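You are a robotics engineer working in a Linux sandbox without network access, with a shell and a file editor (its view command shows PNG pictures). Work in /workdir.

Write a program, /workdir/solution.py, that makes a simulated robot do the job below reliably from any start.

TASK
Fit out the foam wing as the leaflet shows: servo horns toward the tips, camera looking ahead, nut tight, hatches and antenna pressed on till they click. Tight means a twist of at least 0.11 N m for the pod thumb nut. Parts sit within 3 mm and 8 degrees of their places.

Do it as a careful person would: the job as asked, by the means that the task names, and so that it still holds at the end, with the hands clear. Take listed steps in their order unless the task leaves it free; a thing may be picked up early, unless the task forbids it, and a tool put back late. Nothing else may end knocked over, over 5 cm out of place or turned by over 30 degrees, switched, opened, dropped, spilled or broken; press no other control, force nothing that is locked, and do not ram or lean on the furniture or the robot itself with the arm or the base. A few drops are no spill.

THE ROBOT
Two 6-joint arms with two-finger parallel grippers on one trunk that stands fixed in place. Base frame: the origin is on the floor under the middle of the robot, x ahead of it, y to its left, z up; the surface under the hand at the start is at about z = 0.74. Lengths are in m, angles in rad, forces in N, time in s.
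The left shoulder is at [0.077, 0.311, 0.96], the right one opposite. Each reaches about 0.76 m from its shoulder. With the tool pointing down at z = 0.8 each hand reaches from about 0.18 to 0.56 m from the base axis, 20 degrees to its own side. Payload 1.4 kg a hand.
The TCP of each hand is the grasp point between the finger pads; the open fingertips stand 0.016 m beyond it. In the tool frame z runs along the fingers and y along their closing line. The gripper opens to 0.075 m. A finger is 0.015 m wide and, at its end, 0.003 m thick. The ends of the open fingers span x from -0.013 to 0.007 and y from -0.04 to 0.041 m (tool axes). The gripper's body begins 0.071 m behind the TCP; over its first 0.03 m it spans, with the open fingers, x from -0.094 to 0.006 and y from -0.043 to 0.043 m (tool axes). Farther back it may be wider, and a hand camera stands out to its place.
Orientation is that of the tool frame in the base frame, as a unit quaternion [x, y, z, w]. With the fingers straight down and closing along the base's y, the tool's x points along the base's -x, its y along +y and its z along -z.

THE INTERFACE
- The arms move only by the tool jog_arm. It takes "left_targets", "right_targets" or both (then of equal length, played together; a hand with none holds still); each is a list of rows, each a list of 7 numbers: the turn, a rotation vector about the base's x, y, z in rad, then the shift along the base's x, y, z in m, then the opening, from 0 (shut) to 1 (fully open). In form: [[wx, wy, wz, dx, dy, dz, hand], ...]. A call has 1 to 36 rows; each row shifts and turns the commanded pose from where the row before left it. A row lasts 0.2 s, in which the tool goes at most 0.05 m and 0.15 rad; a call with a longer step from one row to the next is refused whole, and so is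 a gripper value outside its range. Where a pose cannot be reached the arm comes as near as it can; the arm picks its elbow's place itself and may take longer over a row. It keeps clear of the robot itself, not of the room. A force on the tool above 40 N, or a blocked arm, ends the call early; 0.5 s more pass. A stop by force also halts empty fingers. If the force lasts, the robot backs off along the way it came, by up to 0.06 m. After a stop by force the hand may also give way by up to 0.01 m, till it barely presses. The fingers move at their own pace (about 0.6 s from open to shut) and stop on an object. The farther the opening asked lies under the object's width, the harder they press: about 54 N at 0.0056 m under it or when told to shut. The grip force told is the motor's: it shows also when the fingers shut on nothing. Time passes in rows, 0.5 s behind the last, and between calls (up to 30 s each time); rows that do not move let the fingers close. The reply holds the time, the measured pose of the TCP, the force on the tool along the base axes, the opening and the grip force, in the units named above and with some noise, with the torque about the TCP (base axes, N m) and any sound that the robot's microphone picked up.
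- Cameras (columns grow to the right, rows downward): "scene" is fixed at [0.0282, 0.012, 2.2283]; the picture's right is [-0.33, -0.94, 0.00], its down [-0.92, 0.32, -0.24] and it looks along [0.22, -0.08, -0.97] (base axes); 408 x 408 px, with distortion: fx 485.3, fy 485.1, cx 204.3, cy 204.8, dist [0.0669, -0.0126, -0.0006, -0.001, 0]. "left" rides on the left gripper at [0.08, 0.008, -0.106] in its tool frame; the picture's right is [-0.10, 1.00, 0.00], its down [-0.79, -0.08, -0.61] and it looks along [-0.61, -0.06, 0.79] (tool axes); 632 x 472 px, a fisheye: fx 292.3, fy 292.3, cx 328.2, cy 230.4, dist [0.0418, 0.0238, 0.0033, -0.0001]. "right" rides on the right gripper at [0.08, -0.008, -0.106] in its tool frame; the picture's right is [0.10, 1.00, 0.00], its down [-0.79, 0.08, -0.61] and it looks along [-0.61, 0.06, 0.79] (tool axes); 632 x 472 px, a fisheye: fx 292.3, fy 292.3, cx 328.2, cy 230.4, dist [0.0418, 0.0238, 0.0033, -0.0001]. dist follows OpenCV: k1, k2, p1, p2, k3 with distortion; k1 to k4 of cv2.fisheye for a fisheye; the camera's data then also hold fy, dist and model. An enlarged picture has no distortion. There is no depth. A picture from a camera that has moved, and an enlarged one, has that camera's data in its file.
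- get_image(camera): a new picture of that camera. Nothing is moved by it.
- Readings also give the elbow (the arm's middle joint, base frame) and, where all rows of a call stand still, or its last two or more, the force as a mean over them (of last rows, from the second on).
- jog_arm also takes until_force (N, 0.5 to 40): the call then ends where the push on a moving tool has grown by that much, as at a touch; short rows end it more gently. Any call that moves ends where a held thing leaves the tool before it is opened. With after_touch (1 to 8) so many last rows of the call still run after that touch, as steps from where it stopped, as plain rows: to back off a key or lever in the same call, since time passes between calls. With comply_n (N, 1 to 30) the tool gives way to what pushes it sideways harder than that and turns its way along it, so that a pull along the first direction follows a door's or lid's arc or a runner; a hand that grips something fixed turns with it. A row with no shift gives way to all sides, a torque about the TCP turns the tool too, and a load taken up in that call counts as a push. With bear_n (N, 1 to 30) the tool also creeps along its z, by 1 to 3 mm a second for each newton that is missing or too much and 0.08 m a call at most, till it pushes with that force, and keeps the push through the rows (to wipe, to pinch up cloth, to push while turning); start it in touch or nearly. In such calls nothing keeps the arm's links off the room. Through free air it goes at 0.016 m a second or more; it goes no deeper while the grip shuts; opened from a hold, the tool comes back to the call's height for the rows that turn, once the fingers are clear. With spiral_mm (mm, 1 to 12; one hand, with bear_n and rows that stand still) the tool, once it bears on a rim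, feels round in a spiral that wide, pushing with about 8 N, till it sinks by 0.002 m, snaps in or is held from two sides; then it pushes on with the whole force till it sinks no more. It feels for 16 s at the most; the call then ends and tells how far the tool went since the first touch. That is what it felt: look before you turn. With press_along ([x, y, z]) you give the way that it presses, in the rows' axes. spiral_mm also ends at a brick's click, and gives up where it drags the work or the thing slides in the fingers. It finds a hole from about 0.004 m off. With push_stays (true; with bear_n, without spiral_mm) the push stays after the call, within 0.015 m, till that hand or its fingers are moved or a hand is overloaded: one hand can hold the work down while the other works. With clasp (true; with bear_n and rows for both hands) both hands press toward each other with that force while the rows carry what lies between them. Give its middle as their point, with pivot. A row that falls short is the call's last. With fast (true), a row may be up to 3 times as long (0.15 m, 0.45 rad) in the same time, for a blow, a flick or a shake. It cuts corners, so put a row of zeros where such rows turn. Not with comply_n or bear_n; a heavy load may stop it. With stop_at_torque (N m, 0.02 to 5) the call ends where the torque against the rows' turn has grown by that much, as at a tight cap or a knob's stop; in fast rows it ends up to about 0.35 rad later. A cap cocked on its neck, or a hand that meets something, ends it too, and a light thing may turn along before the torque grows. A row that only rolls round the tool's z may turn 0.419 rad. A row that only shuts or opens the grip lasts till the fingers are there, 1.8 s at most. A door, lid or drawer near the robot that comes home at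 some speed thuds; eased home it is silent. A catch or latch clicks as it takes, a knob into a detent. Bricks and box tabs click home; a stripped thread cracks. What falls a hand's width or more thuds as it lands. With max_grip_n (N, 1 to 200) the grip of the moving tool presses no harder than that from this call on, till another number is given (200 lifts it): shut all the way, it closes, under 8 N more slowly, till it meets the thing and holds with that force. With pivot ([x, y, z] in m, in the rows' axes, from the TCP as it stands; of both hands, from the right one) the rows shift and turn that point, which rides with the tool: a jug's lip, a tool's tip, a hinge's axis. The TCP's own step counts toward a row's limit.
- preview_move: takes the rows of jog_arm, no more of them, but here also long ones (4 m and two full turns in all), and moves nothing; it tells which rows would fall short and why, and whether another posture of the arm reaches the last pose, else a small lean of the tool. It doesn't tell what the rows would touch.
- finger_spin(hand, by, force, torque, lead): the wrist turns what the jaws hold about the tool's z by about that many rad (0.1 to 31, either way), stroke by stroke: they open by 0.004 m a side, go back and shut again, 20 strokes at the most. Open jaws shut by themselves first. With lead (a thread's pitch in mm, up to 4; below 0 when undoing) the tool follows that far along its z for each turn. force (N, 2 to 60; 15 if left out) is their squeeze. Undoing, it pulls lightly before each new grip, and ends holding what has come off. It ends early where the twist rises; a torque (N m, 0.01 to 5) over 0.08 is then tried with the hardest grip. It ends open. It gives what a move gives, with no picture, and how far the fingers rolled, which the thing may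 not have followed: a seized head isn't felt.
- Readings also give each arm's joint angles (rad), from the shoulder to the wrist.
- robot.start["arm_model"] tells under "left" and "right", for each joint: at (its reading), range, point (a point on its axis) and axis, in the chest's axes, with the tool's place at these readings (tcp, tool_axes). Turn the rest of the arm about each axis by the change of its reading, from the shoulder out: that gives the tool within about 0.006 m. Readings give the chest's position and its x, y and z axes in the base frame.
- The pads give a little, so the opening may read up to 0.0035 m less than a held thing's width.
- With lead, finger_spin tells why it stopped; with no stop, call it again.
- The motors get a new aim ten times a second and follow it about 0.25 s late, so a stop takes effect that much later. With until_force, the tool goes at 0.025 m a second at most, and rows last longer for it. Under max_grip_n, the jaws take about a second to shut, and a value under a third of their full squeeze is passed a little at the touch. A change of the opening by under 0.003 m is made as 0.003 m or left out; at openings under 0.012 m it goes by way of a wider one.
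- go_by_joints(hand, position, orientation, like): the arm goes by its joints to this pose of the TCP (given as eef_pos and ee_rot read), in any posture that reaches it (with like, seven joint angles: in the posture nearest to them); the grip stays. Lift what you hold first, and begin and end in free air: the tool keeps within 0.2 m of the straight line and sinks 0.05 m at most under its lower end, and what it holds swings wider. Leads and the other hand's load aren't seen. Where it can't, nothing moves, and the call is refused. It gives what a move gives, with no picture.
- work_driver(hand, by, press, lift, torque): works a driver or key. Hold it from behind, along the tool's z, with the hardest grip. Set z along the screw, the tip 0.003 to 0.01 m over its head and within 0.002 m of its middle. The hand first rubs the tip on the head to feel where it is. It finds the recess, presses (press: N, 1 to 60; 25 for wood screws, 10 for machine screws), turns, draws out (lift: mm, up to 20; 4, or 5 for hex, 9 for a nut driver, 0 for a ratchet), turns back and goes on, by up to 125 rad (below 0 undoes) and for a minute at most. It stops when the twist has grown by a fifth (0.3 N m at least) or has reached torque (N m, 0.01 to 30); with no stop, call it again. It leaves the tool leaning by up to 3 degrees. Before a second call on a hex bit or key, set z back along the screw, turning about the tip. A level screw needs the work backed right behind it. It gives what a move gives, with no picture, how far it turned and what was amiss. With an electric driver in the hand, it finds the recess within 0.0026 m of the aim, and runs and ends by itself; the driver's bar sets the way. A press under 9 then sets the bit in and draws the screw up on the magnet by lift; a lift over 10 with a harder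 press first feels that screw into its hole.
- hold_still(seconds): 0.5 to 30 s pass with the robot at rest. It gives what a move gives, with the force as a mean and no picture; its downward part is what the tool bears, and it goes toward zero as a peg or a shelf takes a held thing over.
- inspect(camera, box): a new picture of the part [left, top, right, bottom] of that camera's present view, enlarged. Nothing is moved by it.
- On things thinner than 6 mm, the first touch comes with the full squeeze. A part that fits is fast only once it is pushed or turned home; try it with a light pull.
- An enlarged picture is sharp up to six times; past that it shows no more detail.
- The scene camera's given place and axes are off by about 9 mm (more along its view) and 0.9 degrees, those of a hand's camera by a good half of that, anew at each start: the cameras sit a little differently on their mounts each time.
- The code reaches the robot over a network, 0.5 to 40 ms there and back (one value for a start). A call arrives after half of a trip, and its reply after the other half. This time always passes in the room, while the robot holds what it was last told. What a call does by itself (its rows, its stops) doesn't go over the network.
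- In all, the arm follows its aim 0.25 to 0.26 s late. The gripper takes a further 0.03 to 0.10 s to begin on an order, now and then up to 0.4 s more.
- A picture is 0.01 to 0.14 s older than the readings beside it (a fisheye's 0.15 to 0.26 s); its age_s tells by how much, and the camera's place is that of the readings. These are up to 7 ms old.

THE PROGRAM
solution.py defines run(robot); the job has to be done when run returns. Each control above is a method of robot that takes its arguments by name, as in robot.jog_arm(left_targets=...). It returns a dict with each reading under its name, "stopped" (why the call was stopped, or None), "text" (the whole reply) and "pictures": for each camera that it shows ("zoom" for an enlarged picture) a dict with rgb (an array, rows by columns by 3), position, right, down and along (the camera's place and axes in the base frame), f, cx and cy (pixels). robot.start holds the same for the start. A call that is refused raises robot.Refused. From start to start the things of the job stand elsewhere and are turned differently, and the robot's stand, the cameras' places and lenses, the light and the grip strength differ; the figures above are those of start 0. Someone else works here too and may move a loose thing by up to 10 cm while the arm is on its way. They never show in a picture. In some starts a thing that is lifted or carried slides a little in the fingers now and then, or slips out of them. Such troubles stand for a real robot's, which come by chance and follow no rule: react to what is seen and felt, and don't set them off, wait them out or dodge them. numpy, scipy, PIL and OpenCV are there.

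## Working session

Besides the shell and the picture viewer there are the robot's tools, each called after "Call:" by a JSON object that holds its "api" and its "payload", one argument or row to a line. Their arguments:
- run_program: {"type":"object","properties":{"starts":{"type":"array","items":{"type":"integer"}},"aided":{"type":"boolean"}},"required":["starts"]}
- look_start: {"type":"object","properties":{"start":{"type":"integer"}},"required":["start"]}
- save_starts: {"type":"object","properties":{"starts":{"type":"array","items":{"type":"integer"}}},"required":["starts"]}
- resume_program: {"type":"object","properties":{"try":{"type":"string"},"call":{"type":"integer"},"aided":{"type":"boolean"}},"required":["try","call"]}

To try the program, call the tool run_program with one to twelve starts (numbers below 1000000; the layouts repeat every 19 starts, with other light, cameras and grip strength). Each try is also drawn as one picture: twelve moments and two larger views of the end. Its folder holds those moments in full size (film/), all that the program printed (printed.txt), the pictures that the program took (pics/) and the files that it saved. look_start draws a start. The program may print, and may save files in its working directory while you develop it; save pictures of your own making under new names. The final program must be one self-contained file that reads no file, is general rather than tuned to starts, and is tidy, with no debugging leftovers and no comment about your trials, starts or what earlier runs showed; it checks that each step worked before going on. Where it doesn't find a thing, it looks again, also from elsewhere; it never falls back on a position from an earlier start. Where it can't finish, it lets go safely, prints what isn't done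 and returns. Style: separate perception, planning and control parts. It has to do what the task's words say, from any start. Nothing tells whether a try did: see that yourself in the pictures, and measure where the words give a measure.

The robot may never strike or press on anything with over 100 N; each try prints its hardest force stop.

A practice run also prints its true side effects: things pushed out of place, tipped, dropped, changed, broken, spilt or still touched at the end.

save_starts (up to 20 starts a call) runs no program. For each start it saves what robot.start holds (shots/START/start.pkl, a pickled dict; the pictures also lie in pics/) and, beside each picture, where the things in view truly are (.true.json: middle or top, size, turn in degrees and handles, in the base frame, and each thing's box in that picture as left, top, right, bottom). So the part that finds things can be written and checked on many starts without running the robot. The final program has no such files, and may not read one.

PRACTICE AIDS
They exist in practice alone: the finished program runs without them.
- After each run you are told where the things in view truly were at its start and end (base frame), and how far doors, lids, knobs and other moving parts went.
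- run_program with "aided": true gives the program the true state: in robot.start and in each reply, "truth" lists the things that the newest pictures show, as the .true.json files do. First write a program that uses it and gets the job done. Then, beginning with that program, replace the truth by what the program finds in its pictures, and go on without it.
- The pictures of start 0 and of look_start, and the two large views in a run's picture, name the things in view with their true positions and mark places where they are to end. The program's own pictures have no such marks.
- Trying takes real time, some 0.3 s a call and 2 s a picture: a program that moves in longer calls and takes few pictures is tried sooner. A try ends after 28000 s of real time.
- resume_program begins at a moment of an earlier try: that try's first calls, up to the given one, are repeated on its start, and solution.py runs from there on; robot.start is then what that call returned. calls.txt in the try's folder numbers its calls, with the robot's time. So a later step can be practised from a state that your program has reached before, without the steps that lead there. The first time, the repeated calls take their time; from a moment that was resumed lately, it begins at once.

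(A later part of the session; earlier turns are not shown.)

Call:
{"api": "run_program", "payload": {
  "starts": [0],
  "aided": true
}}

```text
start 0: the program ran to its end; ended at 0 s after 13 calls; force stops 0; side effects: none; picture: runs/002_start0/film.png
truly, at the start (base frame, m): foam wing middle [0.391, -0.112, 0.758], turned -89.0 degrees; carbon spar middle [0.407, -0.394, 0.75], turned -2.0 degrees; wing battery middle [0.314, 0.284, 0.756], turned -93.0 degrees; radio receiver middle [0.283, 0.213, 0.751], turned 99.0 degrees; autopilot module middle [0.394, 0.28, 0.752], turned -93.0 degrees; motor driver middle [0.335, 0.223, 0.751], turned -93.0 degrees; wing camera middle [0.449, 0.215, 0.757], turned -93.0 degrees; satellite receiver middle [0.391, 0.218, 0.752], turned -93.0 degrees; video transmitter middle [0.452, 0.277, 0.755], turned -93.0 degrees; servo middle [0.293, 0.171, 0.756], turned -93.0 degrees; servo middle [0.349, 0.168, 0.756], turned -93.0 degrees; wing fin middle [0.424, 0.167, 0.783], turned -93.0 degrees; wing fin middle [0.505, 0.162, 0.783], turned -93.0 degrees; motor pod middle [0.505, 0.244, 0.759], turned -93.0 degrees; nose hatch middle [0.335, -0.452, 0.753], turned -92.0 degrees; tail hatch middle [0.462, -0.457, 0.752], turned -92.0 degrees
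truly, at the end (base frame, m): foam wing middle [0.391, -0.112, 0.758], turned -89.0 degrees; carbon spar middle [0.407, -0.394, 0.75], turned -2.0 degrees; wing battery middle [0.314, 0.284, 0.756], turned -93.0 degrees; radio receiver middle [0.283, 0.213, 0.751], turned 99.0 degrees; autopilot module middle [0.394, 0.28, 0.752], turned -93.0 degrees; motor driver middle [0.335, 0.223, 0.751], turned -93.0 degrees; wing camera middle [0.449, 0.215, 0.757], turned -93.0 degrees; satellite receiver middle [0.391, 0.218, 0.752], turned -93.0 degrees; video transmitter middle [0.452, 0.277, 0.755], turned -93.0 degrees; servo middle [0.293, 0.171, 0.756], turned -93.0 degrees; servo middle [0.349, 0.168, 0.756], turned -93.0 degrees; wing fin middle [0.424, 0.167, 0.783], turned -93.0 degrees; wing fin middle [0.505, 0.162, 0.783], turned -93.0 degrees; motor pod middle [0.505, 0.244, 0.759], turned -93.0 degrees; nose hatch middle [0.335, -0.452, 0.753], turned -92.0 degrees; tail hatch middle [0.462, -0.457, 0.752], turned -92.0 degrees
right': array([-0.1008,  0.995 , -0.0016]), 'down': array([0.7875, 0.0807, 0.6109]), 'along': array([ 0.6079,  0.0603, -0.7917]), 'f': 594.9, 'cx': 885.6, 'cy': 491.3, 'age_s': 0.18, 'rgb': (632, 632, 3)}
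[{'name': 'foam wing', 'centre': [0.391, -0.112, 0.758], 'size': [0.44, 0.286, 0.037], 'yaw': -89.0, 'tilt': 0, 'foot_top_z': [0.74, 0.777]}, {'name': 'carbon spar', 'centre': [0.407, -0.394, 0.75], 'size': [0.22, 0.005, 0.012], 'yaw': -2.0, 'tilt': 0, 'foot_top_z': [0.744, 0.756]}, {'name': 'wing battery', 'centre': [0.314, 0.284, 0.756], 'size': [0.034, 0.07, 0.024], 'yaw': -93.0, 'tilt': 0, 'foot_top_z': [0.744, 0.768]}, {'name': 'radio receiver', 'centre': [0.283, 0.213, 0.751], 'size': [0.028, 0.014, 0.015], 'yaw': 99.0, 'tilt': 0, 'foot_top_z': [0.744, 0.759]}, {'name': 'autopilot module', 'centre': [0.394, 0.28, 0.752], 'size': [0.036, 0.026, 0.016], 'yaw': -93.0, 'tilt': 0, 'foot_top_z': [0.744, 0.76]}, {'name': 'motor driver', 'centre': [0.335, 0.223, 0.751], 'size': [0.036, 0.015, 0.015], 'yaw': -93.0, 'tilt': 0, 'foot_top_z': [0.744, 0.759]}, {'name': 'wing camera', 'centre': [0.449, 0.215, 0.757], 'size': [0.023, 0.027, 0.027], 'yaw': -93.0, 'tilt': 0, 'foot_top_z': [0.744, 0.771]}, {'name': 'satellite receiver', 'centre': [0.391, 0.218, 0.752], 'size': [0.024, 0.024, 0.017], 'yaw': -93.0, 'tilt': 0, 'foot_top_z': [0.744, 0.761]}, {'name': 'video transmitter', 'centre': [0.452, 0.277, 0.755], 'size': [0.028, 0.028, 0.022], 'yaw': -93.0, 'tilt': 0, 'foot_top_z': [0.744, 0.766]}, {'name': 'servo', 'centre': [0.293, 0.171, 0.756], 'size': [0.024, 0.023, 0.025], 'yaw': -93.0, 'tilt': 0, 'foot_top_z': [0.744, 0.769]}, {'name': 'servo', 'centre': [0.349, 0.168, 0.756], 'size': [0.024, 0.023, 0.025], 'yaw': -93.0, 'tilt': 0, 'foot_top_z': [0.744, 0.769]}, {'name': 'wing fin', 'centre': [0.424, 0.167, 0.783], 'size': [0.004, 0.074, 0.078], 'yaw': -93.0, 'tilt': 0, 'foot_top_z': [0.744, 0.822]}, {'name': 'wing fin', 'centre': [0.505, 0.162, 0.783], 'size': [0.004, 0.074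, 0.078], 'yaw': -93.0, 'tilt': 0, 'foot_top_z': [0.744, 0.822]}, {'name': 'motor pod', 'centre': [0.505, 0.244, 0.759], 'size': [0.1, 0.066, 0.03], 'yaw': -93.0, 'tilt': 0, 'foot_top_z': [0.744, 0.774]}, {'name': 'nose hatch', 'centre': [0.335, -0.452, 0.753], 'size': [0.054, 0.114, 0.019], 'yaw': -92.0, 'tilt': 0, 'foot_top_z': [0.744, 0.763]}, {'name': 'tail hatch', 'centre': [0.462, -0.457, 0.752], 'size': [0.054, 0.064, 0.016], 'yaw': -92.0, 'tilt': 0, 'foot_top_z': [0.744, 0.76]}]
```

```bash
cd /workdir; ls -R runs/002_start0; cat runs/002_start0/printed.txt | cut -c1-600; cat runs/002_start0/calls.txt
```

```text
runs/002_start0:
calls.txt
film
film.png
pics
printed.txt
solution.py

runs/002_start0/film:
00_0s.png
01_0s.png
02_0s.png
03_0s.png
04_0s.png
05_0s.png
06_0s.png
07_0s.png
08_0s.png
09_0s.png
10_0s.png
11_0s.png

runs/002_start0/pics:
000_left.json
000_left.png
000_right.json
000_right.png
000_scene.json
000_scene.png
001_zoom.json
001_zoom.png
002_zoom.json
002_zoom.png
003_zoom.json
003_zoom.png
004_zoom.json
004_zoom.png
005_zoom.json
005_zoom.png
006_zoom.json
006_zoom.png
007_zoom.json
007_zoom.png
008_zoom.json
008_zoom.png
009_zoom.json
009_zoom.png
010_zoom.json
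010_zoom.png
011_zoom.json
011_zoom.png
012_zoom.json
012_zoom.png
013_zoom.json
013_zoom.png
dict_keys(['stopped', 'text', 't', 'left_eef_pos', 'left_ee_rot', 'left_contact_force', 'left_wrist_torque', 'left_gripper_width', 'left_grip_force', 'left_joint angles', 'left_elbow', 'right_eef_pos', 'right_ee_rot', 'right_contact_force', 'right_wrist_torque', 'right_gripper_width', 'right_grip_force', 'right_joint angles', 'right_elbow', 'chest position', 'chest axes', 'truth', 'pictures', 'arm_model'])
['Refused', 'start']
2.56 times; it has an f, cx and cy of its own
5.14 times; it has an f, cx and cy of its own
5.12 times; it has an f, cx and cy of its own
5.13 times; it has an f, cx and cy of its own
5.11 times; it has an f, cx and cy of its own
3.91 times; it has an f, cx and cy of its own
3.41 times; it has an f, cx and cy of its own
{'position': array([0.0282, 0.012 , 2.2283]), 'right': array([-0.3326, -0.9431,  0.    ]), 'down': array([-0.9164,  0.3231, -0.2364]), 'along': array([ 0.2229, -0.0786, -0.9717]), 'f': 1653.8, 'cx': 574.0, 'cy': 118.4, 'age_s': 0.127, 'rgb': (408, 408, 3)}
1.59 times; it has an f, cx and cy of its own
{'position': array([ 0.2194, -0.1561,  1.0918]), 'right': array([-0.1007,  0.995 , -0.0016]), 'down': array([0.7875, 0.0807, 0.6109]), 'along': array([ 0.6079,  0.0603, -0.7917]), 'f': 463.8, 'cx': 264.2, 'cy': 453.6, 'age_s': 0.17, 'rgb': (632, 632, 3)}
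4.28 times; it has an f, cx and cy of its own
{'position': array([ 0.2194, -0.1561,  1.0918]), 'right': array([-0.1007,  0.995 , -0.0016]), 'down': array([0.7875, 0.0807, 0.6109]), 'along': array([ 0.6079,  0.0603, -0.7917]), 'f': 1251.8, 'cx': 156.2, 'cy': 894.7, 'age_s': 0.187, 'rgb': (632, 632, 3)}
5.05 times; it has an f, cx and cy of its own
{'position': array([ 0.2194, -0.1561,  1.0918]), 'right': array([-0.1008,  0.995 , -0.0016]), 'down': array([0.7875, 0.0807, 0.6109]), 'along': array([ 0.6079,  0.0603, -0.7917]), 'f': 1475.1, 'cx': 145.8, 'cy': 372.2, 'age_s': 0.193, 'rgb': (632, 632, 3)}
2.04 times; it has an f, cx and cy of its own
{'position': array([ 0.2194, -0.1561,  1.0918]), 'right': array([-0.1008,  0.995 , -0.0016]), 'down': array([0.7875, 0.0807, 0.6109]), 'along': array([ 0.6079,  0.0603, -0.7917]), 'f': 594.9, 'cx': 885.6, 'cy': 491.3, 'age_s': 0.18, 'rgb': (632, 632, 3)}
[{'name': 'foam wing', 'centre': [0.391, -0.112, 0.758], 'size': [0.44, 0.286, 0.037], 'yaw': -89.0, 'tilt': 0, 'foot_top_z': [0.74, 0.777]}, {'name': 'carbon spar', 'centre': [0.407, -0.394, 0.75], 'size': [0.22, 0.005, 0.012], 'yaw': -2.0, 'tilt': 0, 'foot_top_z': [0.744, 0.756]}, {'name': 'wing battery', 'centre': [0.314, 0.284, 0.756], 'size': [0.034, 0.07, 0.024], 'yaw': -93.0, 'tilt': 0, 'foot_top_z': [0.744, 0.768]}, {'name': 'radio receiver', 'centre': [0.283, 0.213, 0.751], 'size': [0.028, 0.014, 0.015], 'yaw': 99.0, 'tilt': 0, 'foot_top_z': [0.744, 0.759]}, {'name': 'autopilot module
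1 0.1 s inspect
2 0.1 s inspect
3 0.1 s inspect
4 0.2 s inspect
5 0.2 s inspect
6 0.2 s inspect
7 0.2 s inspect
8 0.2 s inspect
9 0.3 s inspect
10 0.3 s inspect
11 0.3 s inspect
12 0.3 s inspect
13 0.4 s inspect
```

View /workdir/runs/002_start0/film.png

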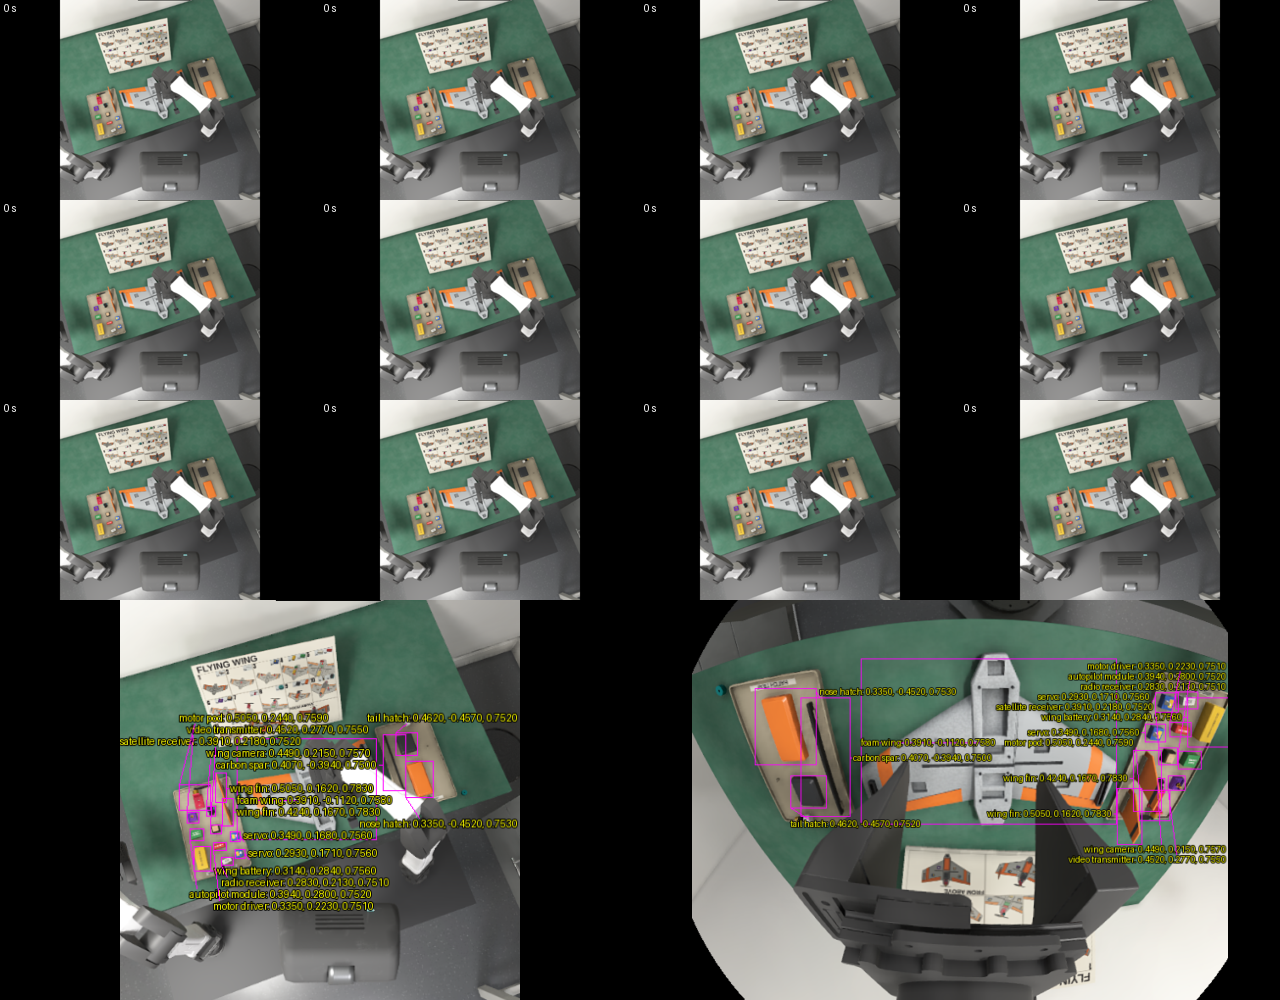

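```bash
cd /workdir; cat > mont.py <<'EOF'
import sys
from PIL import Image, ImageDraw
def mont(files,out,cols=3,size=None,label=True):
    ims=[Image.open(f).convert('RGB') if isinstance(f,str) else Image.fromarray(f) for f in files]
    if size: ims=[im.resize((size,int(im.height*size/im.width)),Image.LANCZOS) for im in ims]
    w=max(i.width for i in ims);h=max(i.height for i in ims)
    rows=(len(ims)+cols-1)//cols
    W=Image.new('RGB',(w*cols,h*rows))
    for j,im in enumerate(ims):
        W.paste(im,((j%cols)*w,(j//cols)*h))
        if label: ImageDraw.Draw(W).text(((j%cols)*w+3,(j//cols)*h+3),files[j].split('/')[-1] if isinstance(files[j],str) else str(j),fill=(255,0,255))
    W.save(out)
if __name__=='__main__':
    mont(sys.argv[4:],sys.argv[1],int(sys.argv[2]),int(sys.argv[3]) or None)
EOF
python3 mont.py v/a.png 2 750 runs/002_start0/pics/00{2,3,4,5}_zoom.png;python3 mont.py v/b.png 2 0 runs/002_start0/pics/0{08,09,10,11}_zoom.png
```

```text
(no output)
```

View /workdir/v/a.png

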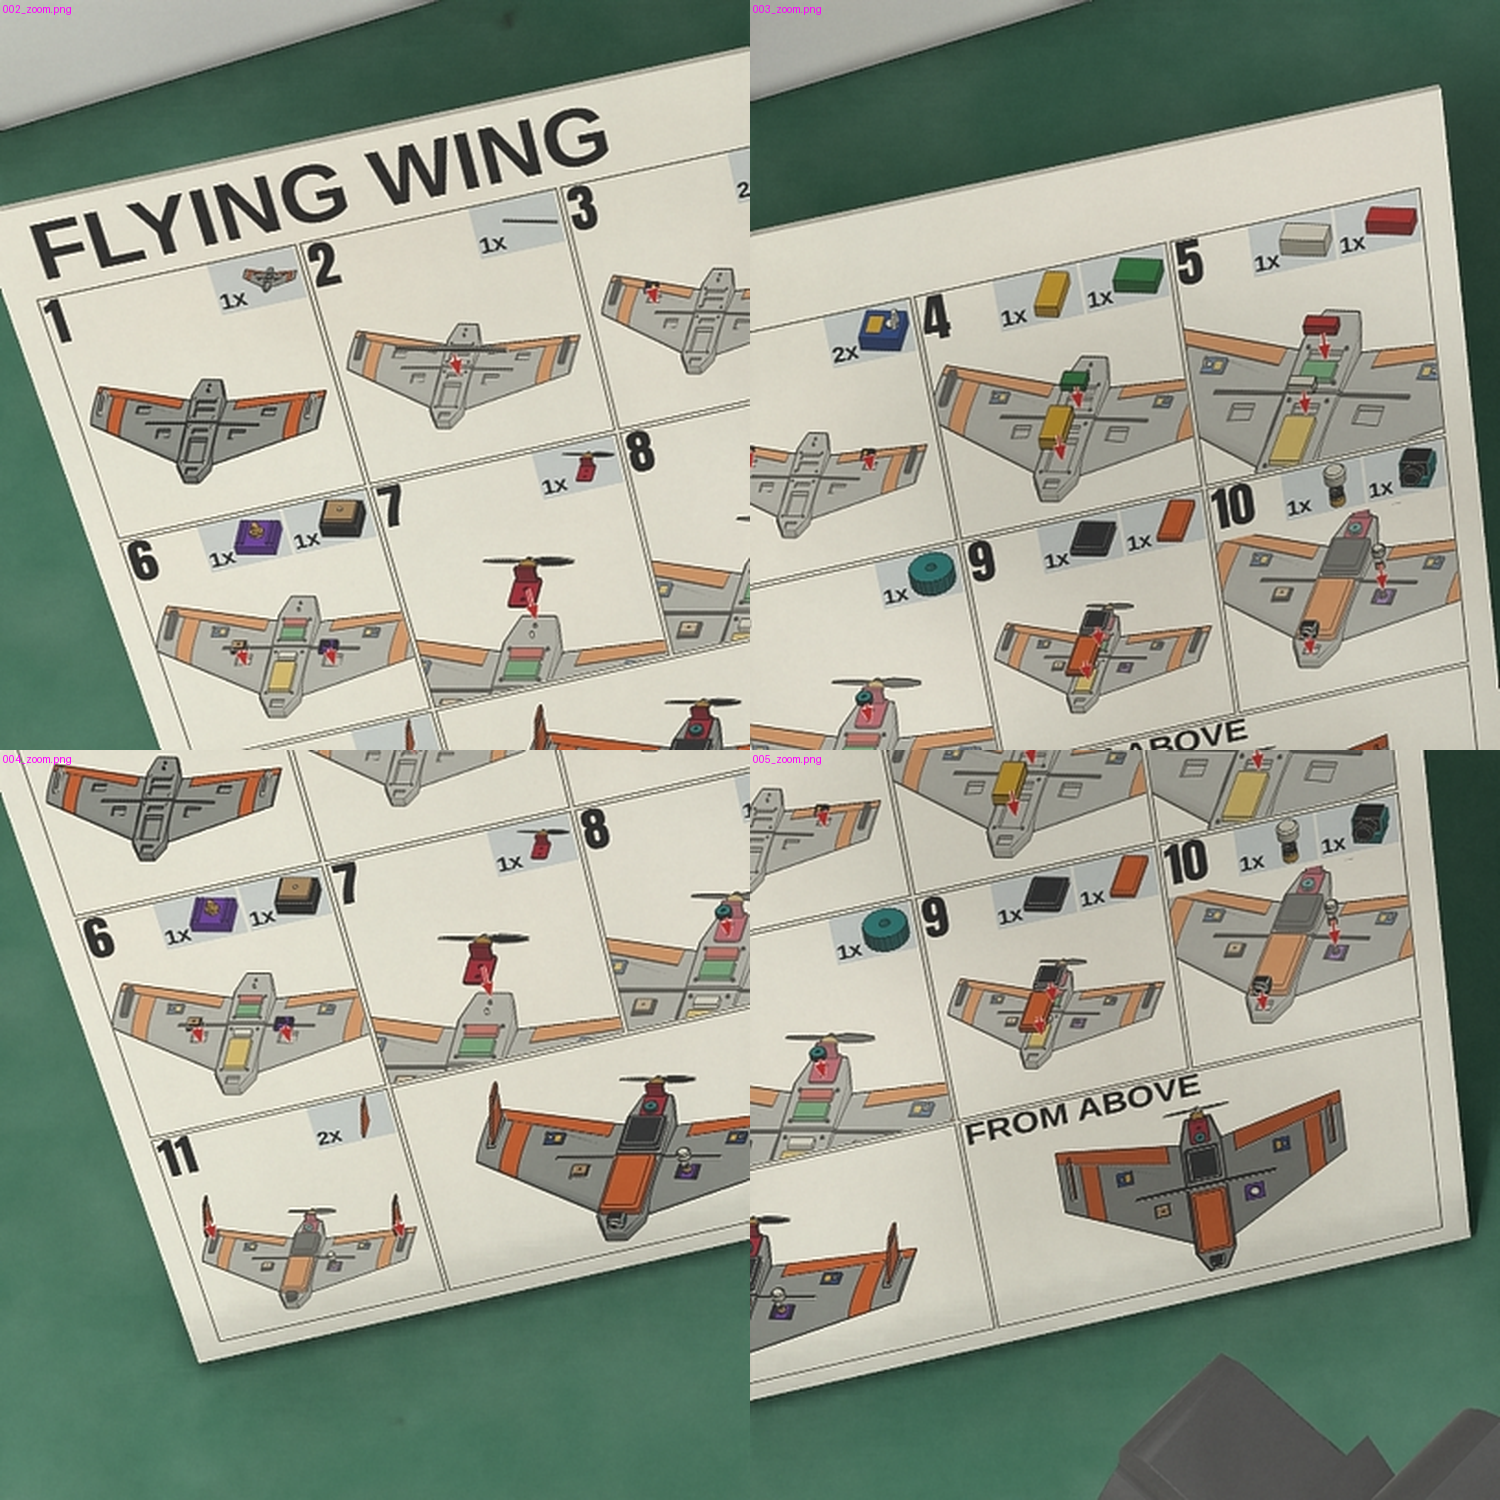

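View /workdir/v/b.png

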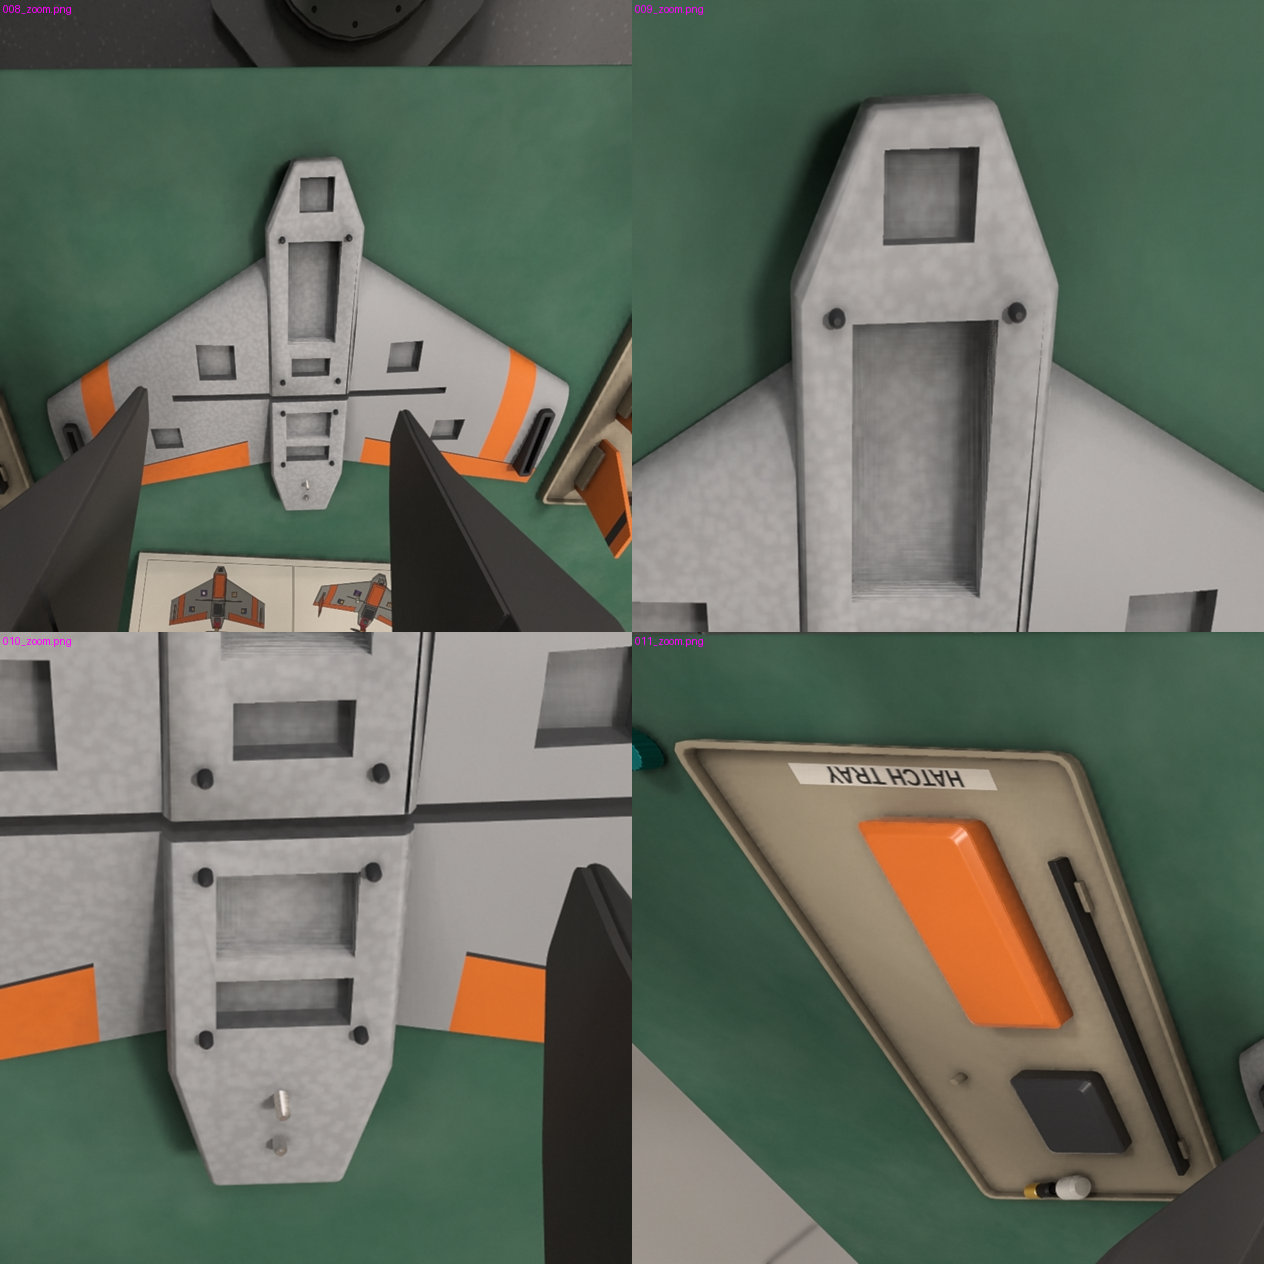

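```bash
cd /workdir; cat > solution.py <<'EOF'
import numpy as np, time, os, sys
from scipy.spatial.transform import Rotation as Rot
def run(robot):
    print(os.getcwd(), os.listdir('.'), sys.path, os.cpu_count())
    t=time.time()
    def show(tag,r):
        nonlocal t
        print('-----',tag,round(time.time()-t,2),list(r.get('pictures',{}).keys()),[k for k in r.keys()]); print(r['text']); t=time.time()
    z=[0,0,0,0,0,0,1]
    show('move',robot.jog_arm(right_targets=[[0,0,0,0.02,0,-0.02,1]]*3))
    show('still',robot.jog_arm(right_targets=[z]*3))
    show('img',robot.get_image(camera='right'))
    show('prev',robot.preview_move(right_targets=[[0,0,0,0.4,0,0,1]]))
    show('prev',robot.preview_move(right_targets=[[0,0,0,0.1,0,0,1]]))
    show('hold',robot.hold_still(seconds=0.5))
    for i in range(4):
        r=robot.jog_arm(right_targets=[[0,0,0,0.001,0,0,1]]); print(r['t'],r['right_eef_pos'],r['right_ee_rot'],r['right_contact_force'])
    for i in range(8):
        r=robot.jog_arm(right_targets=[[0,0,0,-0.001,0,0,1]]); print(r['t'],r['right_eef_pos'],r['right_ee_rot'],r['right_contact_force'])
    for i in range(8):
        r=robot.jog_arm(right_targets=[[0,0,0,0,0.001,0,1]]); print(r['t'],r['right_eef_pos'],r['right_ee_rot'],r['right_contact_force'])
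    for i in range(8):
        r=robot.jog_arm(right_targets=[[0,0,0,0,-0.001,0,1]]); print(r['t'],r['right_eef_pos'],r['right_ee_rot'],r['right_contact_force'])
    for i in range(8):
        r=robot.jog_arm(right_targets=[[0,0,0,0,0,0.001,1]]); print(r['t'],r['right_eef_pos'],r['right_ee_rot'],r['right_contact_force'])
    for i in range(8):
        r=robot.jog_arm(right_targets=[[0,0,0,0,0,-0.001,1]]); print(r['t'],r['right_eef_pos'],r['right_ee_rot'],r['right_contact_force'])
    show('shut',robot.jog_arm(right_targets=[[0,0,0,0,0,0,0]]))
    show('img',robot.get_image(camera='right'))
    show('insp',robot.inspect(camera='right',box=[230,130,430,330]))
    show('joints',robot.go_by_joints(hand='left',position=[0.35,0.3,0.9],orientation=[0,1,0,0]))
    show('spin',robot.finger_spin(hand='right',by=2,lead=1))
    open('test.txt','w').write('x')
    t0=time.process_time(); a=np.random.rand(1000,1000); a@a; print('cpu',time.process_time()-t0)
    t0=time.process_time(); s=0
    for i in range(3000000): s+=i
    print('cpu',time.process_time()-t0)
    try:
        sys.path.insert(0,'/workdir'); import mont; print('import ok')
    except Exception as e: print(e)
EOF
```

```text
(no output)
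```

Call:
{"api": "run_program", "payload": {
  "starts": [0],
  "aided": true
}}

```text
start 0: the program ran to its end; ended at 39 s after 55 calls; force stops 0; side effects: none; picture: runs/003_start0/film.png
truly, at the start (base frame, m): foam wing middle [0.391, -0.112, 0.758], turned -89.0 degrees; carbon spar middle [0.407, -0.394, 0.75], turned -2.0 degrees; wing battery middle [0.314, 0.284, 0.756], turned -93.0 degrees; radio receiver middle [0.283, 0.213, 0.751], turned 99.0 degrees; autopilot module middle [0.394, 0.28, 0.752], turned -93.0 degrees; motor driver middle [0.335, 0.223, 0.751], turned -93.0 degrees; wing camera middle [0.449, 0.215, 0.757], turned -93.0 degrees; satellite receiver middle [0.391, 0.218, 0.752], turned -93.0 degrees; video transmitter middle [0.452, 0.277, 0.755], turned -93.0 degrees; servo middle [0.293, 0.171, 0.756], turned -93.0 degrees; servo middle [0.349, 0.168, 0.756], turned -93.0 degrees; wing fin middle [0.424, 0.167, 0.783], turned -93.0 degrees; wing fin middle [0.505, 0.162, 0.783], turned -93.0 degrees; motor pod middle [0.505, 0.244, 0.759], turned -93.0 degrees; nose hatch middle [0.335, -0.452, 0.753], turned -92.0 degrees; tail hatch middle [0.462, -0.457, 0.752], turned -92.0 degrees
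truly, at the end (base frame, m): foam wing middle [0.391, -0.112, 0.758], turned -89.0 degrees; carbon spar middle [0.407, -0.394, 0.75], turned -2.0 degrees; wing battery middle [0.314, 0.284, 0.756], turned -93.0 degrees; radio receiver middle [0.283, 0.213, 0.751], turned 99.0 degrees; autopilot module middle [0.394, 0.28, 0.752], turned -93.0 degrees; motor driver middle [0.335, 0.223, 0.751], turned -93.0 degrees; wing camera middle [0.449, 0.215, 0.757], turned -93.0 degrees; satellite receiver middle [0.391, 0.218, 0.752], turned -93.0 degrees; video transmitter middle [0.452, 0.277, 0.755], turned -93.0 degrees; servo middle [0.293, 0.171, 0.756], turned -93.0 degrees; servo middle [0.349, 0.168, 0.756], turned -93.0 degrees; wing fin middle [0.424, 0.167, 0.783], turned -93.0 degrees; wing fin middle [0.505, 0.162, 0.783], turned -93.0 degrees; motor pod middle [0.505, 0.244, 0.759], turned -93.0 degrees; nose hatch middle [0.335, -0.452, 0.753], turned -92.0 degrees; tail hatch middle [0.462, -0.457, 0.752], turned -92.0 degrees
, 'left_eef_pos', 'left_ee_rot', 'left_contact_force', 'left_wrist_torque', 'left_gripper_width', 'left_grip_force', 'left_joint angles', 'left_elbow', 'right_eef_pos', 'right_ee_rot', 'right_contact_force', 'right_wrist_torque', 'right_gripper_width', 'right_grip_force', 'right_joint angles', 'right_elbow', 'chest position', 'chest axes', 'truth', 'pictures']
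t: 37.0
left_eef_pos: [0.3523, 0.2998, 0.9024]
left_ee_rot: [0.002, 1.0, 0.001, 0.008]
left_contact_force: [-0.5, 0.4, 0.3]
left_wrist_torque: [0.0, -0.01, 0.01]
left_gripper_width: 0.0749
left_grip_force: 0.0
left_joint angles: [0.0, 0.271, 0.0, 1.826, 1.03, 1.573, -0.003]
left_elbow: [0.151, 0.3, 1.214]
right_eef_pos: [0.3542, -0.1489, 0.9244]
right_ee_rot: [-0.003, 1.0, -0.001, -0.002]
right_contact_force: [0.3, 0.0, 0.6]
right_wrist_torque: [0.01, -0.01, -0.01]
right_gripper_width: 0.0
right_grip_force: 41.9
right_joint angles: [0.421, 0.398, 0.0, 1.567, 1.18, 1.573, 0.417]
right_elbow: [0.171, -0.2501, 1.203]
chest position: [-0.0001, -0.0, 0.96]
chest axes: [[1.0, -0.0001, 0.0], [0.0001, 1.0, 0.0], [0.0, 0.0, 1.0]]
----- spin 1.64 [] ['stopped', 'text', 't', 'left_eef_pos', 'left_ee_rot', 'left_contact_force', 'left_mean force', 'left_wrist_torque', 'left_gripper_width', 'left_grip_force', 'left_joint angles', 'left_elbow', 'right_eef_pos', 'right_ee_rot', 'right_contact_force', 'right_mean force', 'right_wrist_torque', 'right_gripper_width', 'right_grip_force', 'right_joint angles', 'right_elbow', 'chest position', 'chest axes', 'fingers rolled', 'strokes', 'truth', 'pictures']
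t: 39.0
left_eef_pos: [0.3522, 0.2993, 0.9024]
left_ee_rot: [0.004, 1.0, 0.0, 0.007]
left_contact_force: [-0.3, -0.1, -0.3]
left_mean force: [0.17, 0.05, 0.13]
left_wrist_torque: [-0.04, -0.03, -0.01]
left_gripper_width: 0.0749
left_grip_force: 0.0
left_joint angles: [0.002, 0.271, 0.0, 1.826, 1.03, 1.571, -0.003]
left_elbow: [0.151, 0.3, 1.214]
right_eef_pos: [0.3542, -0.1488, 0.9244]
right_ee_rot: [-0.003, 1.0, -0.001, -0.002]
right_contact_force: [-0.5, -0.3, 0.0]
right_mean force: [0.06, 0.07, 0.16]
right_wrist_torque: [0.0, 0.04, 0.0]
right_gripper_width: 0.0
right_grip_force: 41.2
right_joint angles: [0.421, 0.398, 0.0, 1.567, 1.18, 1.573, 0.417]
right_elbow: [0.171, -0.2501, 1.203]
chest position: [-0.0001, -0.0, 0.96]
chest axes: [[1.0, 0.0, 0.0], [0.0, 1.0, 0.0], [0.0, 0.0, 1.0]]
fingers rolled: 0.0
strokes: 0
stopped: the jaws are shut, and hold nothing
cpu 0.21924119199999992
cpu 0.2797609299999999
import ok
```

```bash
cd /workdir; d=$(ls -d runs/* | tail -1); ls $d $d/pics; grep -v -E "^(chest|left_)" $d/printed.txt | cut -c1-400
```

```text
runs/003_start0:
calls.txt
film
film.png
pics
printed.txt
solution.py
test.txt

runs/003_start0/pics:
000_left.json
000_left.png
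000_right.json
000_right.png
000_scene.json
000_scene.png
003_right.json
003_right.png
058_right.json
058_right.png
059_zoom.json
059_zoom.png
----- move 1.69 [] ['stopped', 'text', 't', 'left_eef_pos', 'left_ee_rot', 'left_contact_force', 'left_wrist_torque', 'left_gripper_width', 'left_grip_force', 'left_joint angles', 'left_elbow', 'right_eef_pos', 'right_ee_rot', 'right_contact_force', 'right_wrist_torque', 'right_gripper_width', 'right_grip_force', 'right_joint angles', 'right_elbow', "right joints allow a turn about the tool's z of
t: 1.2
right_eef_pos: [0.3575, -0.1484, 0.9262]
right_ee_rot: [-0.001, 1.0, -0.002, 0.0]
right_contact_force: [-1.3, -0.9, -0.3]
right_wrist_torque: [-0.02, 0.02, -0.01]
right_gripper_width: 0.0749
right_grip_force: 0.1
right_joint angles: [0.419, 0.407, 0.0, 1.548, 1.19, 1.574, 0.417]
right_elbow: [0.1738, -0.2491, 1.2019]
right joints allow a turn about the tool's z of: [1.571, -2.618]
----- still 1.21 [] ['stopped', 'text', 't', 'left_eef_pos', 'left_ee_rot', 'left_contact_force', 'left_mean force', 'left_wrist_torque', 'left_gripper_width', 'left_grip_force', 'left_joint angles', 'left_elbow', 'right_eef_pos', 'right_ee_rot', 'right_contact_force', 'right_mean force', 'right_wrist_torque', 'right_gripper_width', 'right_grip_force', 'right_joint angles', 'right_elbow', "right j
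t: 2.3
right_eef_pos: [0.3574, -0.1486, 0.9263]
right_ee_rot: [-0.001, 1.0, -0.002, 0.0]
right_contact_force: [-1.5, -0.5, -1.3]
right_mean force: [-0.5, -0.32, 0.01]
right_wrist_torque: [0.02, 0.0, 0.0]
right_gripper_width: 0.0749
right_grip_force: 0.1
right_joint angles: [0.419, 0.407, 0.0, 1.548, 1.19, 1.574, 0.417]
right_elbow: [0.1738, -0.2491, 1.2019]
right joints allow a turn about the tool's z of: [1.571, -2.618]
----- img 1.63 ['right'] ['stopped', 'text', 'taken', 'truth', 'pictures']
taken
----- prev 0.28 [] ['stopped', 'text', 'right hand would fall short', 'truth', 'pictures']
right hand would fall short: row 1 (row 1: joint 4 at its end (1 is at the shoulder); short by 0.284 m and 0.0 rad; no clear posture reaches the last pose from here)
----- prev 0.15 [] ['stopped', 'text', 'every row is in reach', 'truth', 'pictures']
every row is in reach
----- hold 0.88 [] ['stopped', 'text', 't', 'left_eef_pos', 'left_ee_rot', 'left_contact_force', 'left_mean force', 'left_wrist_torque', 'left_gripper_width', 'left_grip_force', 'left_joint angles', 'left_elbow', 'right_eef_pos', 'right_ee_rot', 'right_contact_force', 'right_mean force', 'right_wrist_torque', 'right_gripper_width', 'right_grip_force', 'right_joint angles', 'right_elbow', 'chest po
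t: 3.4
right_eef_pos: [0.3574, -0.1486, 0.9263]
right_ee_rot: [-0.001, 1.0, -0.002, 0.0]
right_contact_force: [-0.9, 0.5, 0.3]
right_mean force: [-0.1, -0.2, -0.32]
right_wrist_torque: [0.0, 0.03, -0.01]
right_gripper_width: 0.0749
right_grip_force: 0.0
right_joint angles: [0.419, 0.407, 0.0, 1.548, 1.19, 1.574, 0.417]
right_elbow: [0.1738, -0.2491, 1.2019]
4.1 [0.3593, -0.1486, 0.9258] [-0.001, 1.0, -0.002, 0.0] [-0.2, -0.5, 0.7]
4.8 [0.3604, -0.1492, 0.9265] [-0.001, 1.0, -0.002, 0.001] [0.3, -0.4, -0.8]
5.5 [0.3609, -0.1488, 0.9257] [-0.001, 1.0, -0.002, 0.0] [-0.4, 0.1, -1.0]
6.2 [0.3625, -0.1484, 0.9263] [-0.001, 1.0, -0.002, 0.001] [-0.4, -0.3, -0.6]
6.9 [0.3624, -0.1485, 0.926] [-0.001, 1.0, -0.002, 0.001] [0.4, 0.2, -0.2]
7.6 [0.361, -0.1486, 0.9247] [-0.002, 1.0, -0.003, -0.001] [0.4, -0.6, 0.4]
8.3 [0.3598, -0.1497, 0.924] [-0.001, 1.0, -0.003, -0.003] [1.1, 0.5, 0.3]
9.1 [0.3594, -0.1493, 0.9238] [-0.002, 1.0, -0.004, -0.003] [-0.1, 0.8, 0.1]
9.8 [0.3582, -0.1495, 0.9241] [-0.001, 1.0, -0.003, -0.003] [0.6, 0.4, 0.1]
10.5 [0.3579, -0.1493, 0.9246] [-0.002, 1.0, -0.003, -0.002] [0.7, -0.3, 0.3]
11.2 [0.3565, -0.1491, 0.9247] [-0.002, 1.0, -0.003, -0.002] [1.1, 0.4, 0.6]
11.9 [0.3553, -0.1501, 0.9245] [-0.002, 1.0, -0.003, -0.002] [0.7, -0.2, -0.7]
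12.6 [0.3547, -0.1493, 0.9245] [-0.002, 1.0, -0.003, -0.003] [0.4, -0.6, -0.1]
13.3 [0.3542, -0.148, 0.9244] [-0.002, 1.0, -0.003, -0.003] [1.1, 0.5, 0.0]
14.1 [0.3542, -0.1481, 0.9244] [-0.002, 1.0, -0.003, -0.003] [0.5, -0.2, -0.1]
14.8 [0.3548, -0.1469, 0.9255] [-0.001, 1.0, -0.002, -0.001] [0.4, 0.0, -1.3]
15.5 [0.3544, -0.145, 0.9254] [-0.002, 1.0, -0.002, -0.001] [-0.7, 0.2, -0.1]
16.2 [0.3549, -0.1448, 0.9257] [-0.002, 1.0, -0.002, 0.0] [0.4, 0.1, 0.3]
16.9 [0.3543, -0.1443, 0.9257] [-0.002, 1.0, -0.002, 0.0] [0.0, -0.2, -0.1]
17.6 [0.3544, -0.1421, 0.9262] [-0.002, 1.0, -0.001, 0.001] [-1.0, -0.5, 0.0]
18.3 [0.3547, -0.1425, 0.9262] [-0.002, 1.0, -0.001, 0.001] [-0.9, 0.6, 0.5]
19.1 [0.3546, -0.1424, 0.9262] [-0.002, 1.0, -0.001, 0.001] [-0.9, 0.3, -0.4]
19.8 [0.355, -0.1435, 0.9262] [-0.001, 1.0, -0.001, 0.001] [0.3, -0.1, -1.0]
20.5 [0.3548, -0.1437, 0.9263] [-0.001, 1.0, -0.002, 0.001] [0.2, 0.3, 0.5]
21.2 [0.3555, -0.145, 0.9261] [-0.001, 1.0, -0.002, 0.001] [0.0, 0.4, -0.9]
21.9 [0.3551, -0.1461, 0.9259] [-0.001, 1.0, -0.002, 0.0] [1.2, 1.0, -0.2]
22.6 [0.3542, -0.1464, 0.9247] [-0.002, 1.0, -0.003, -0.002] [-0.7, -0.8, -0.8]
23.3 [0.3546, -0.1479, 0.9248] [-0.001, 1.0, -0.003, -0.002] [0.9, -0.4, -0.5]
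24.0 [0.3545, -0.1478, 0.9255] [-0.001, 1.0, -0.003, -0.001] [0.1, 0.7, -0.3]
24.8 [0.3545, -0.1478, 0.9254] [-0.001, 1.0, -0.003, -0.001] [0.0, 0.4, 0.6]
25.5 [0.3541, -0.1481, 0.9259] [-0.001, 1.0, -0.003, -0.003] [-2.8, -0.4, 0.6]
26.2 [0.3538, -0.1491, 0.9265] [-0.001, 1.0, -0.004, -0.003] [-0.4, -1.0, -0.5]
26.9 [0.3542, -0.1484, 0.9279] [-0.002, 1.0, -0.003, -0.002] [-0.3, -0.2, 0.1]
27.6 [0.3539, -0.149, 0.9286] [-0.001, 1.0, -0.003, -0.003] [0.0, 0.5, -0.7]
28.3 [0.3543, -0.1489, 0.9302] [-0.001, 1.0, -0.003, -0.003] [0.1, -0.2, -0.4]
29.0 [0.3543, -0.1488, 0.9302] [-0.001, 1.0, -0.003, -0.003] [0.0, 0.4, -1.0]
29.8 [0.3543, -0.1488, 0.9302] [-0.001, 1.0, -0.003, -0.003] [-0.2, 0.3, -0.2]
30.5 [0.3547, -0.1487, 0.93] [-0.001, 1.0, -0.003, -0.002] [1.1, -0.1, 0.5]
31.2 [0.3546, -0.1486, 0.9302] [-0.001, 1.0, -0.003, -0.002] [0.1, 0.0, 0.3]
31.9 [0.3547, -0.1486, 0.9294] [-0.002, 1.0, -0.003, -0.002] [-0.1, 0.2, -0.4]
32.6 [0.3541, -0.1487, 0.9283] [-0.002, 1.0, -0.003, -0.003] [-1.1, -0.3, 0.0]
33.3 [0.354, -0.1488, 0.9267] [-0.002, 1.0, -0.003, -0.002] [0.6, 0.8, -0.3]
34.0 [0.3539, -0.1488, 0.9262] [-0.002, 1.0, -0.003, -0.002] [1.1, -0.6, 0.4]
34.7 [0.3539, -0.1489, 0.9254] [-0.002, 1.0, -0.003, -0.002] [1.2, 0.0, 1.1]
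----- shut 38.12 [] ['stopped', 'text', 't', 'left_eef_pos', 'left_ee_rot', 'left_contact_force', 'left_mean force', 'left_wrist_torque', 'left_gripper_width', 'left_grip_force', 'left_joint angles', 'left_elbow', 'right_eef_pos', 'right_ee_rot', 'right_contact_force', 'right_mean force', 'right_wrist_torque', 'right_gripper_width', 'right_grip_force', 'right_joint angles', 'right_elbow', "right j
t: 35.9
right_eef_pos: [0.3542, -0.1487, 0.9244]
right_ee_rot: [-0.003, 1.0, -0.001, -0.002]
right_contact_force: [-1.0, -0.4, -0.7]
right_mean force: [-0.11, -0.1, 0.04]
right_wrist_torque: [0.02, 0.01, 0.02]
right_gripper_width: 0.0
right_grip_force: 41.4
right_joint angles: [0.422, 0.398, 0.0, 1.567, 1.18, 1.573, 0.417]
right_elbow: [0.171, -0.2501, 1.203]
right joints allow a turn about the tool's z of: [1.571, -2.618]
----- img 1.38 ['right'] ['stopped', 'text', 'taken', 'truth', 'pictures']
taken
----- insp 1.27 ['zoom'] ['stopped', 'text', '2.94 times; it has an f, cx and cy of its own', 'truth', 'pictures']
2.94 times; it has an f, cx and cy of its own
----- joints 1.11 [] ['stopped', 'text', 't', 'left_eef_pos', 'left_ee_rot', 'left_contact_force', 'left_wrist_torque', 'left_gripper_width', 'left_grip_force', 'left_joint angles', 'left_elbow', 'right_eef_pos', 'right_ee_rot', 'right_contact_force', 'right_wrist_torque', 'right_gripper_width', 'right_grip_force', 'right_joint angles', 'right_elbow', 'chest position', 'chest axes', 'truth', 'pict
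t: 37.0
right_eef_pos: [0.3542, -0.1489, 0.9244]
right_ee_rot: [-0.003, 1.0, -0.001, -0.002]
right_contact_force: [0.3, 0.0, 0.6]
right_wrist_torque: [0.01, -0.01, -0.01]
right_gripper_width: 0.0
right_grip_force: 41.9
right_joint angles: [0.421, 0.398, 0.0, 1.567, 1.18, 1.573, 0.417]
right_elbow: [0.171, -0.2501, 1.203]
----- spin 1.64 [] ['stopped', 'text', 't', 'left_eef_pos', 'left_ee_rot', 'left_contact_force', 'left_mean force', 'left_wrist_torque', 'left_gripper_width', 'left_grip_force', 'left_joint angles', 'left_elbow', 'right_eef_pos', 'right_ee_rot', 'right_contact_force', 'right_mean force', 'right_wrist_torque', 'right_gripper_width', 'right_grip_force', 'right_joint angles', 'right_elbow', 'chest po
t: 39.0
right_eef_pos: [0.3542, -0.1488, 0.9244]
right_ee_rot: [-0.003, 1.0, -0.001, -0.002]
right_contact_force: [-0.5, -0.3, 0.0]
right_mean force: [0.06, 0.07, 0.16]
right_wrist_torque: [0.0, 0.04, 0.0]
right_gripper_width: 0.0
right_grip_force: 41.2
right_joint angles: [0.421, 0.398, 0.0, 1.567, 1.18, 1.573, 0.417]
right_elbow: [0.171, -0.2501, 1.203]
fingers rolled: 0.0
strokes: 0
stopped: the jaws are shut, and hold nothing
cpu 0.21924119199999992
cpu 0.2797609299999999
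import ok
```

```bash
cd /workdir; mkdir -p lib; cat > lib/dev.py <<'EOF'
import numpy as np, pickle, cv2, json
from scipy.spatial.transform import Rotation as Rot
DOWN=np.diag([-1.,1,-1])
def Rz(a): return Rot.from_rotvec([0,0,a]).as_matrix()
def Ry(a): return Rot.from_rotvec([0,a,0]).as_matrix()
def Rx(a): return Rot.from_rotvec([a,0,0]).as_matrix()
def camR(p): 
    R=np.array([p['right'],p['down'],p['along']],float).T
    u,s,vt=np.linalg.svd(R); return u@vt
def projc(p,Pc):
    Pc=np.atleast_2d(Pc)
    if p.get('model')=='fisheye':
        r=np.hypot(Pc[:,0],Pc[:,1]); th=np.arctan2(r,Pc[:,2]); k=p['dist']; t2=th*th
        s=th*(1+t2*(k[0]+t2*(k[1]+t2*(k[2]+t2*k[3]))))/np.maximum(r,1e-12)
        return np.c_[p['f']*s*Pc[:,0]+p['cx'],p['fy']*s*Pc[:,1]+p['cy']]
    return np.c_[p['f']*Pc[:,0]/Pc[:,2]+p['cx'],p['f']*Pc[:,1]/Pc[:,2]+p['cy']]
def proj(p,P): return projc(p,(np.atleast_2d(P)-np.array(p['position']))@camR(p))
class Dev:
    def __init__(s,robot):
        s.robot=robot; s.r=robot.start; s.open={'left':1.,'right':1.}; s.log=[]; s.pic={}
    def pose(s,h): return np.array(s.r[h+'_eef_pos']),Rot.from_quat(s.r[h+'_ee_rot']).as_matrix()
    def jog(s,h,rows,**k):
        s.r=s.robot.jog_arm(**{h+'_targets':[[float(x) for x in r] for r in rows]},**k)
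        if s.r['stopped']: print('STOP',s.r['stopped'])
        return s.r
    def move(s,h,p,R=None,o=None,step=0.04,**k):
        p0,R0=s.pose(h)
        if o is not None: s.open[h]=o
        w=np.zeros(3) if R is None else Rot.from_matrix(R@R0.T).as_rotvec()
        d=np.array(p)-p0
        n=max(1,int(np.ceil(max(np.linalg.norm(d)/step,np.linalg.norm(w)/0.14))))
        return s.jog(h,[list(w/n)+list(d/n)+[s.open[h]]]*n,**k)
    def img(s,h,tag=''):
        p=s.robot.get_image(camera=h)['pictures'][h]; s.pic[h]=p
        s.log.append(dict(tag=tag,hand=h,pic=p,r={k:v for k,v in s.r.items() if k not in('pictures','text')})); return p
    def zoom(s,h,P,half=53,tag=''):
        u=proj(s.pic[h],P)[0]; u=np.clip(u,[half,half],[632-half,472-half])
        return s.box(h,[int(u[0]-half),int(u[1]-half),int(u[0]+half),int(u[1]+half)],tag)
    def box(s,h,b,tag=''):
        p=s.robot.inspect(camera=h,box=b)['pictures']['zoom']
        s.log.append(dict(tag=tag,hand=h,pic=p,box=b,r={k:v for k,v in s.r.items() if k not in('pictures','text')})); return p
    def save(s): pickle.dump(s.log,open('log.pkl','wb'))
EOF
cat > solution.py <<'EOF'
import sys; sys.path.insert(0,'/workdir/lib')
from dev import *
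def run(robot):
    d=Dev(robot); T=robot.start['truth']
    parts=[t for t in T if t['centre'][1]>0.1]
    for vi,(p,yaw) in enumerate((((0.36,0.23,0.88),0),((0.47,0.23,0.88),0),((0.39,0.26,0.88),1.45),((0.39,0.18,0.88),-1.45))):
        d.move('left',p,Rz(yaw)@DOWN); d.move('left',p,Rz(yaw)@DOWN)
        d.img('left',f'L{vi}')
        for t in parts:
            if vi==0 and t['centre'][0]>0.4 or vi==1 and t['centre'][0]<0.4: continue
            d.zoom('left',t['centre'],80 if max(t['size'])>0.06 else 53,f"L{vi} {t['name']}")
    d.move('left',(0.3,0.45,0.98),DOWN)
    for vi,(p,yaw) in enumerate((((0.36,-0.45,0.86),0),((0.52,-0.45,0.86),0),((0.42,-0.42,0.86),1.45),((0.42,-0.47,0.86),-1.45))):
        d.move('right',p,Rz(yaw)@DOWN); d.move('right',p,Rz(yaw)@DOWN)
        d.img('right',f'R{vi}')
        for n,c in dict(nut=(0.29,-0.555,0.745),nose=(0.335,-0.452,0.753),tail=(0.462,-0.457,0.752),ant=(0.525,-0.47,0.75),s1=(0.32,-0.39,0.75),s2=(0.49,-0.397,0.75)).items():
            if vi==0 and c[0]>0.4 or vi==1 and c[0]<0.4: continue
            d.zoom('right',c,100 if n=='nose' else 70,f"R{vi} {n}")
    d.save()
EOF
```

```text
(no output)
```

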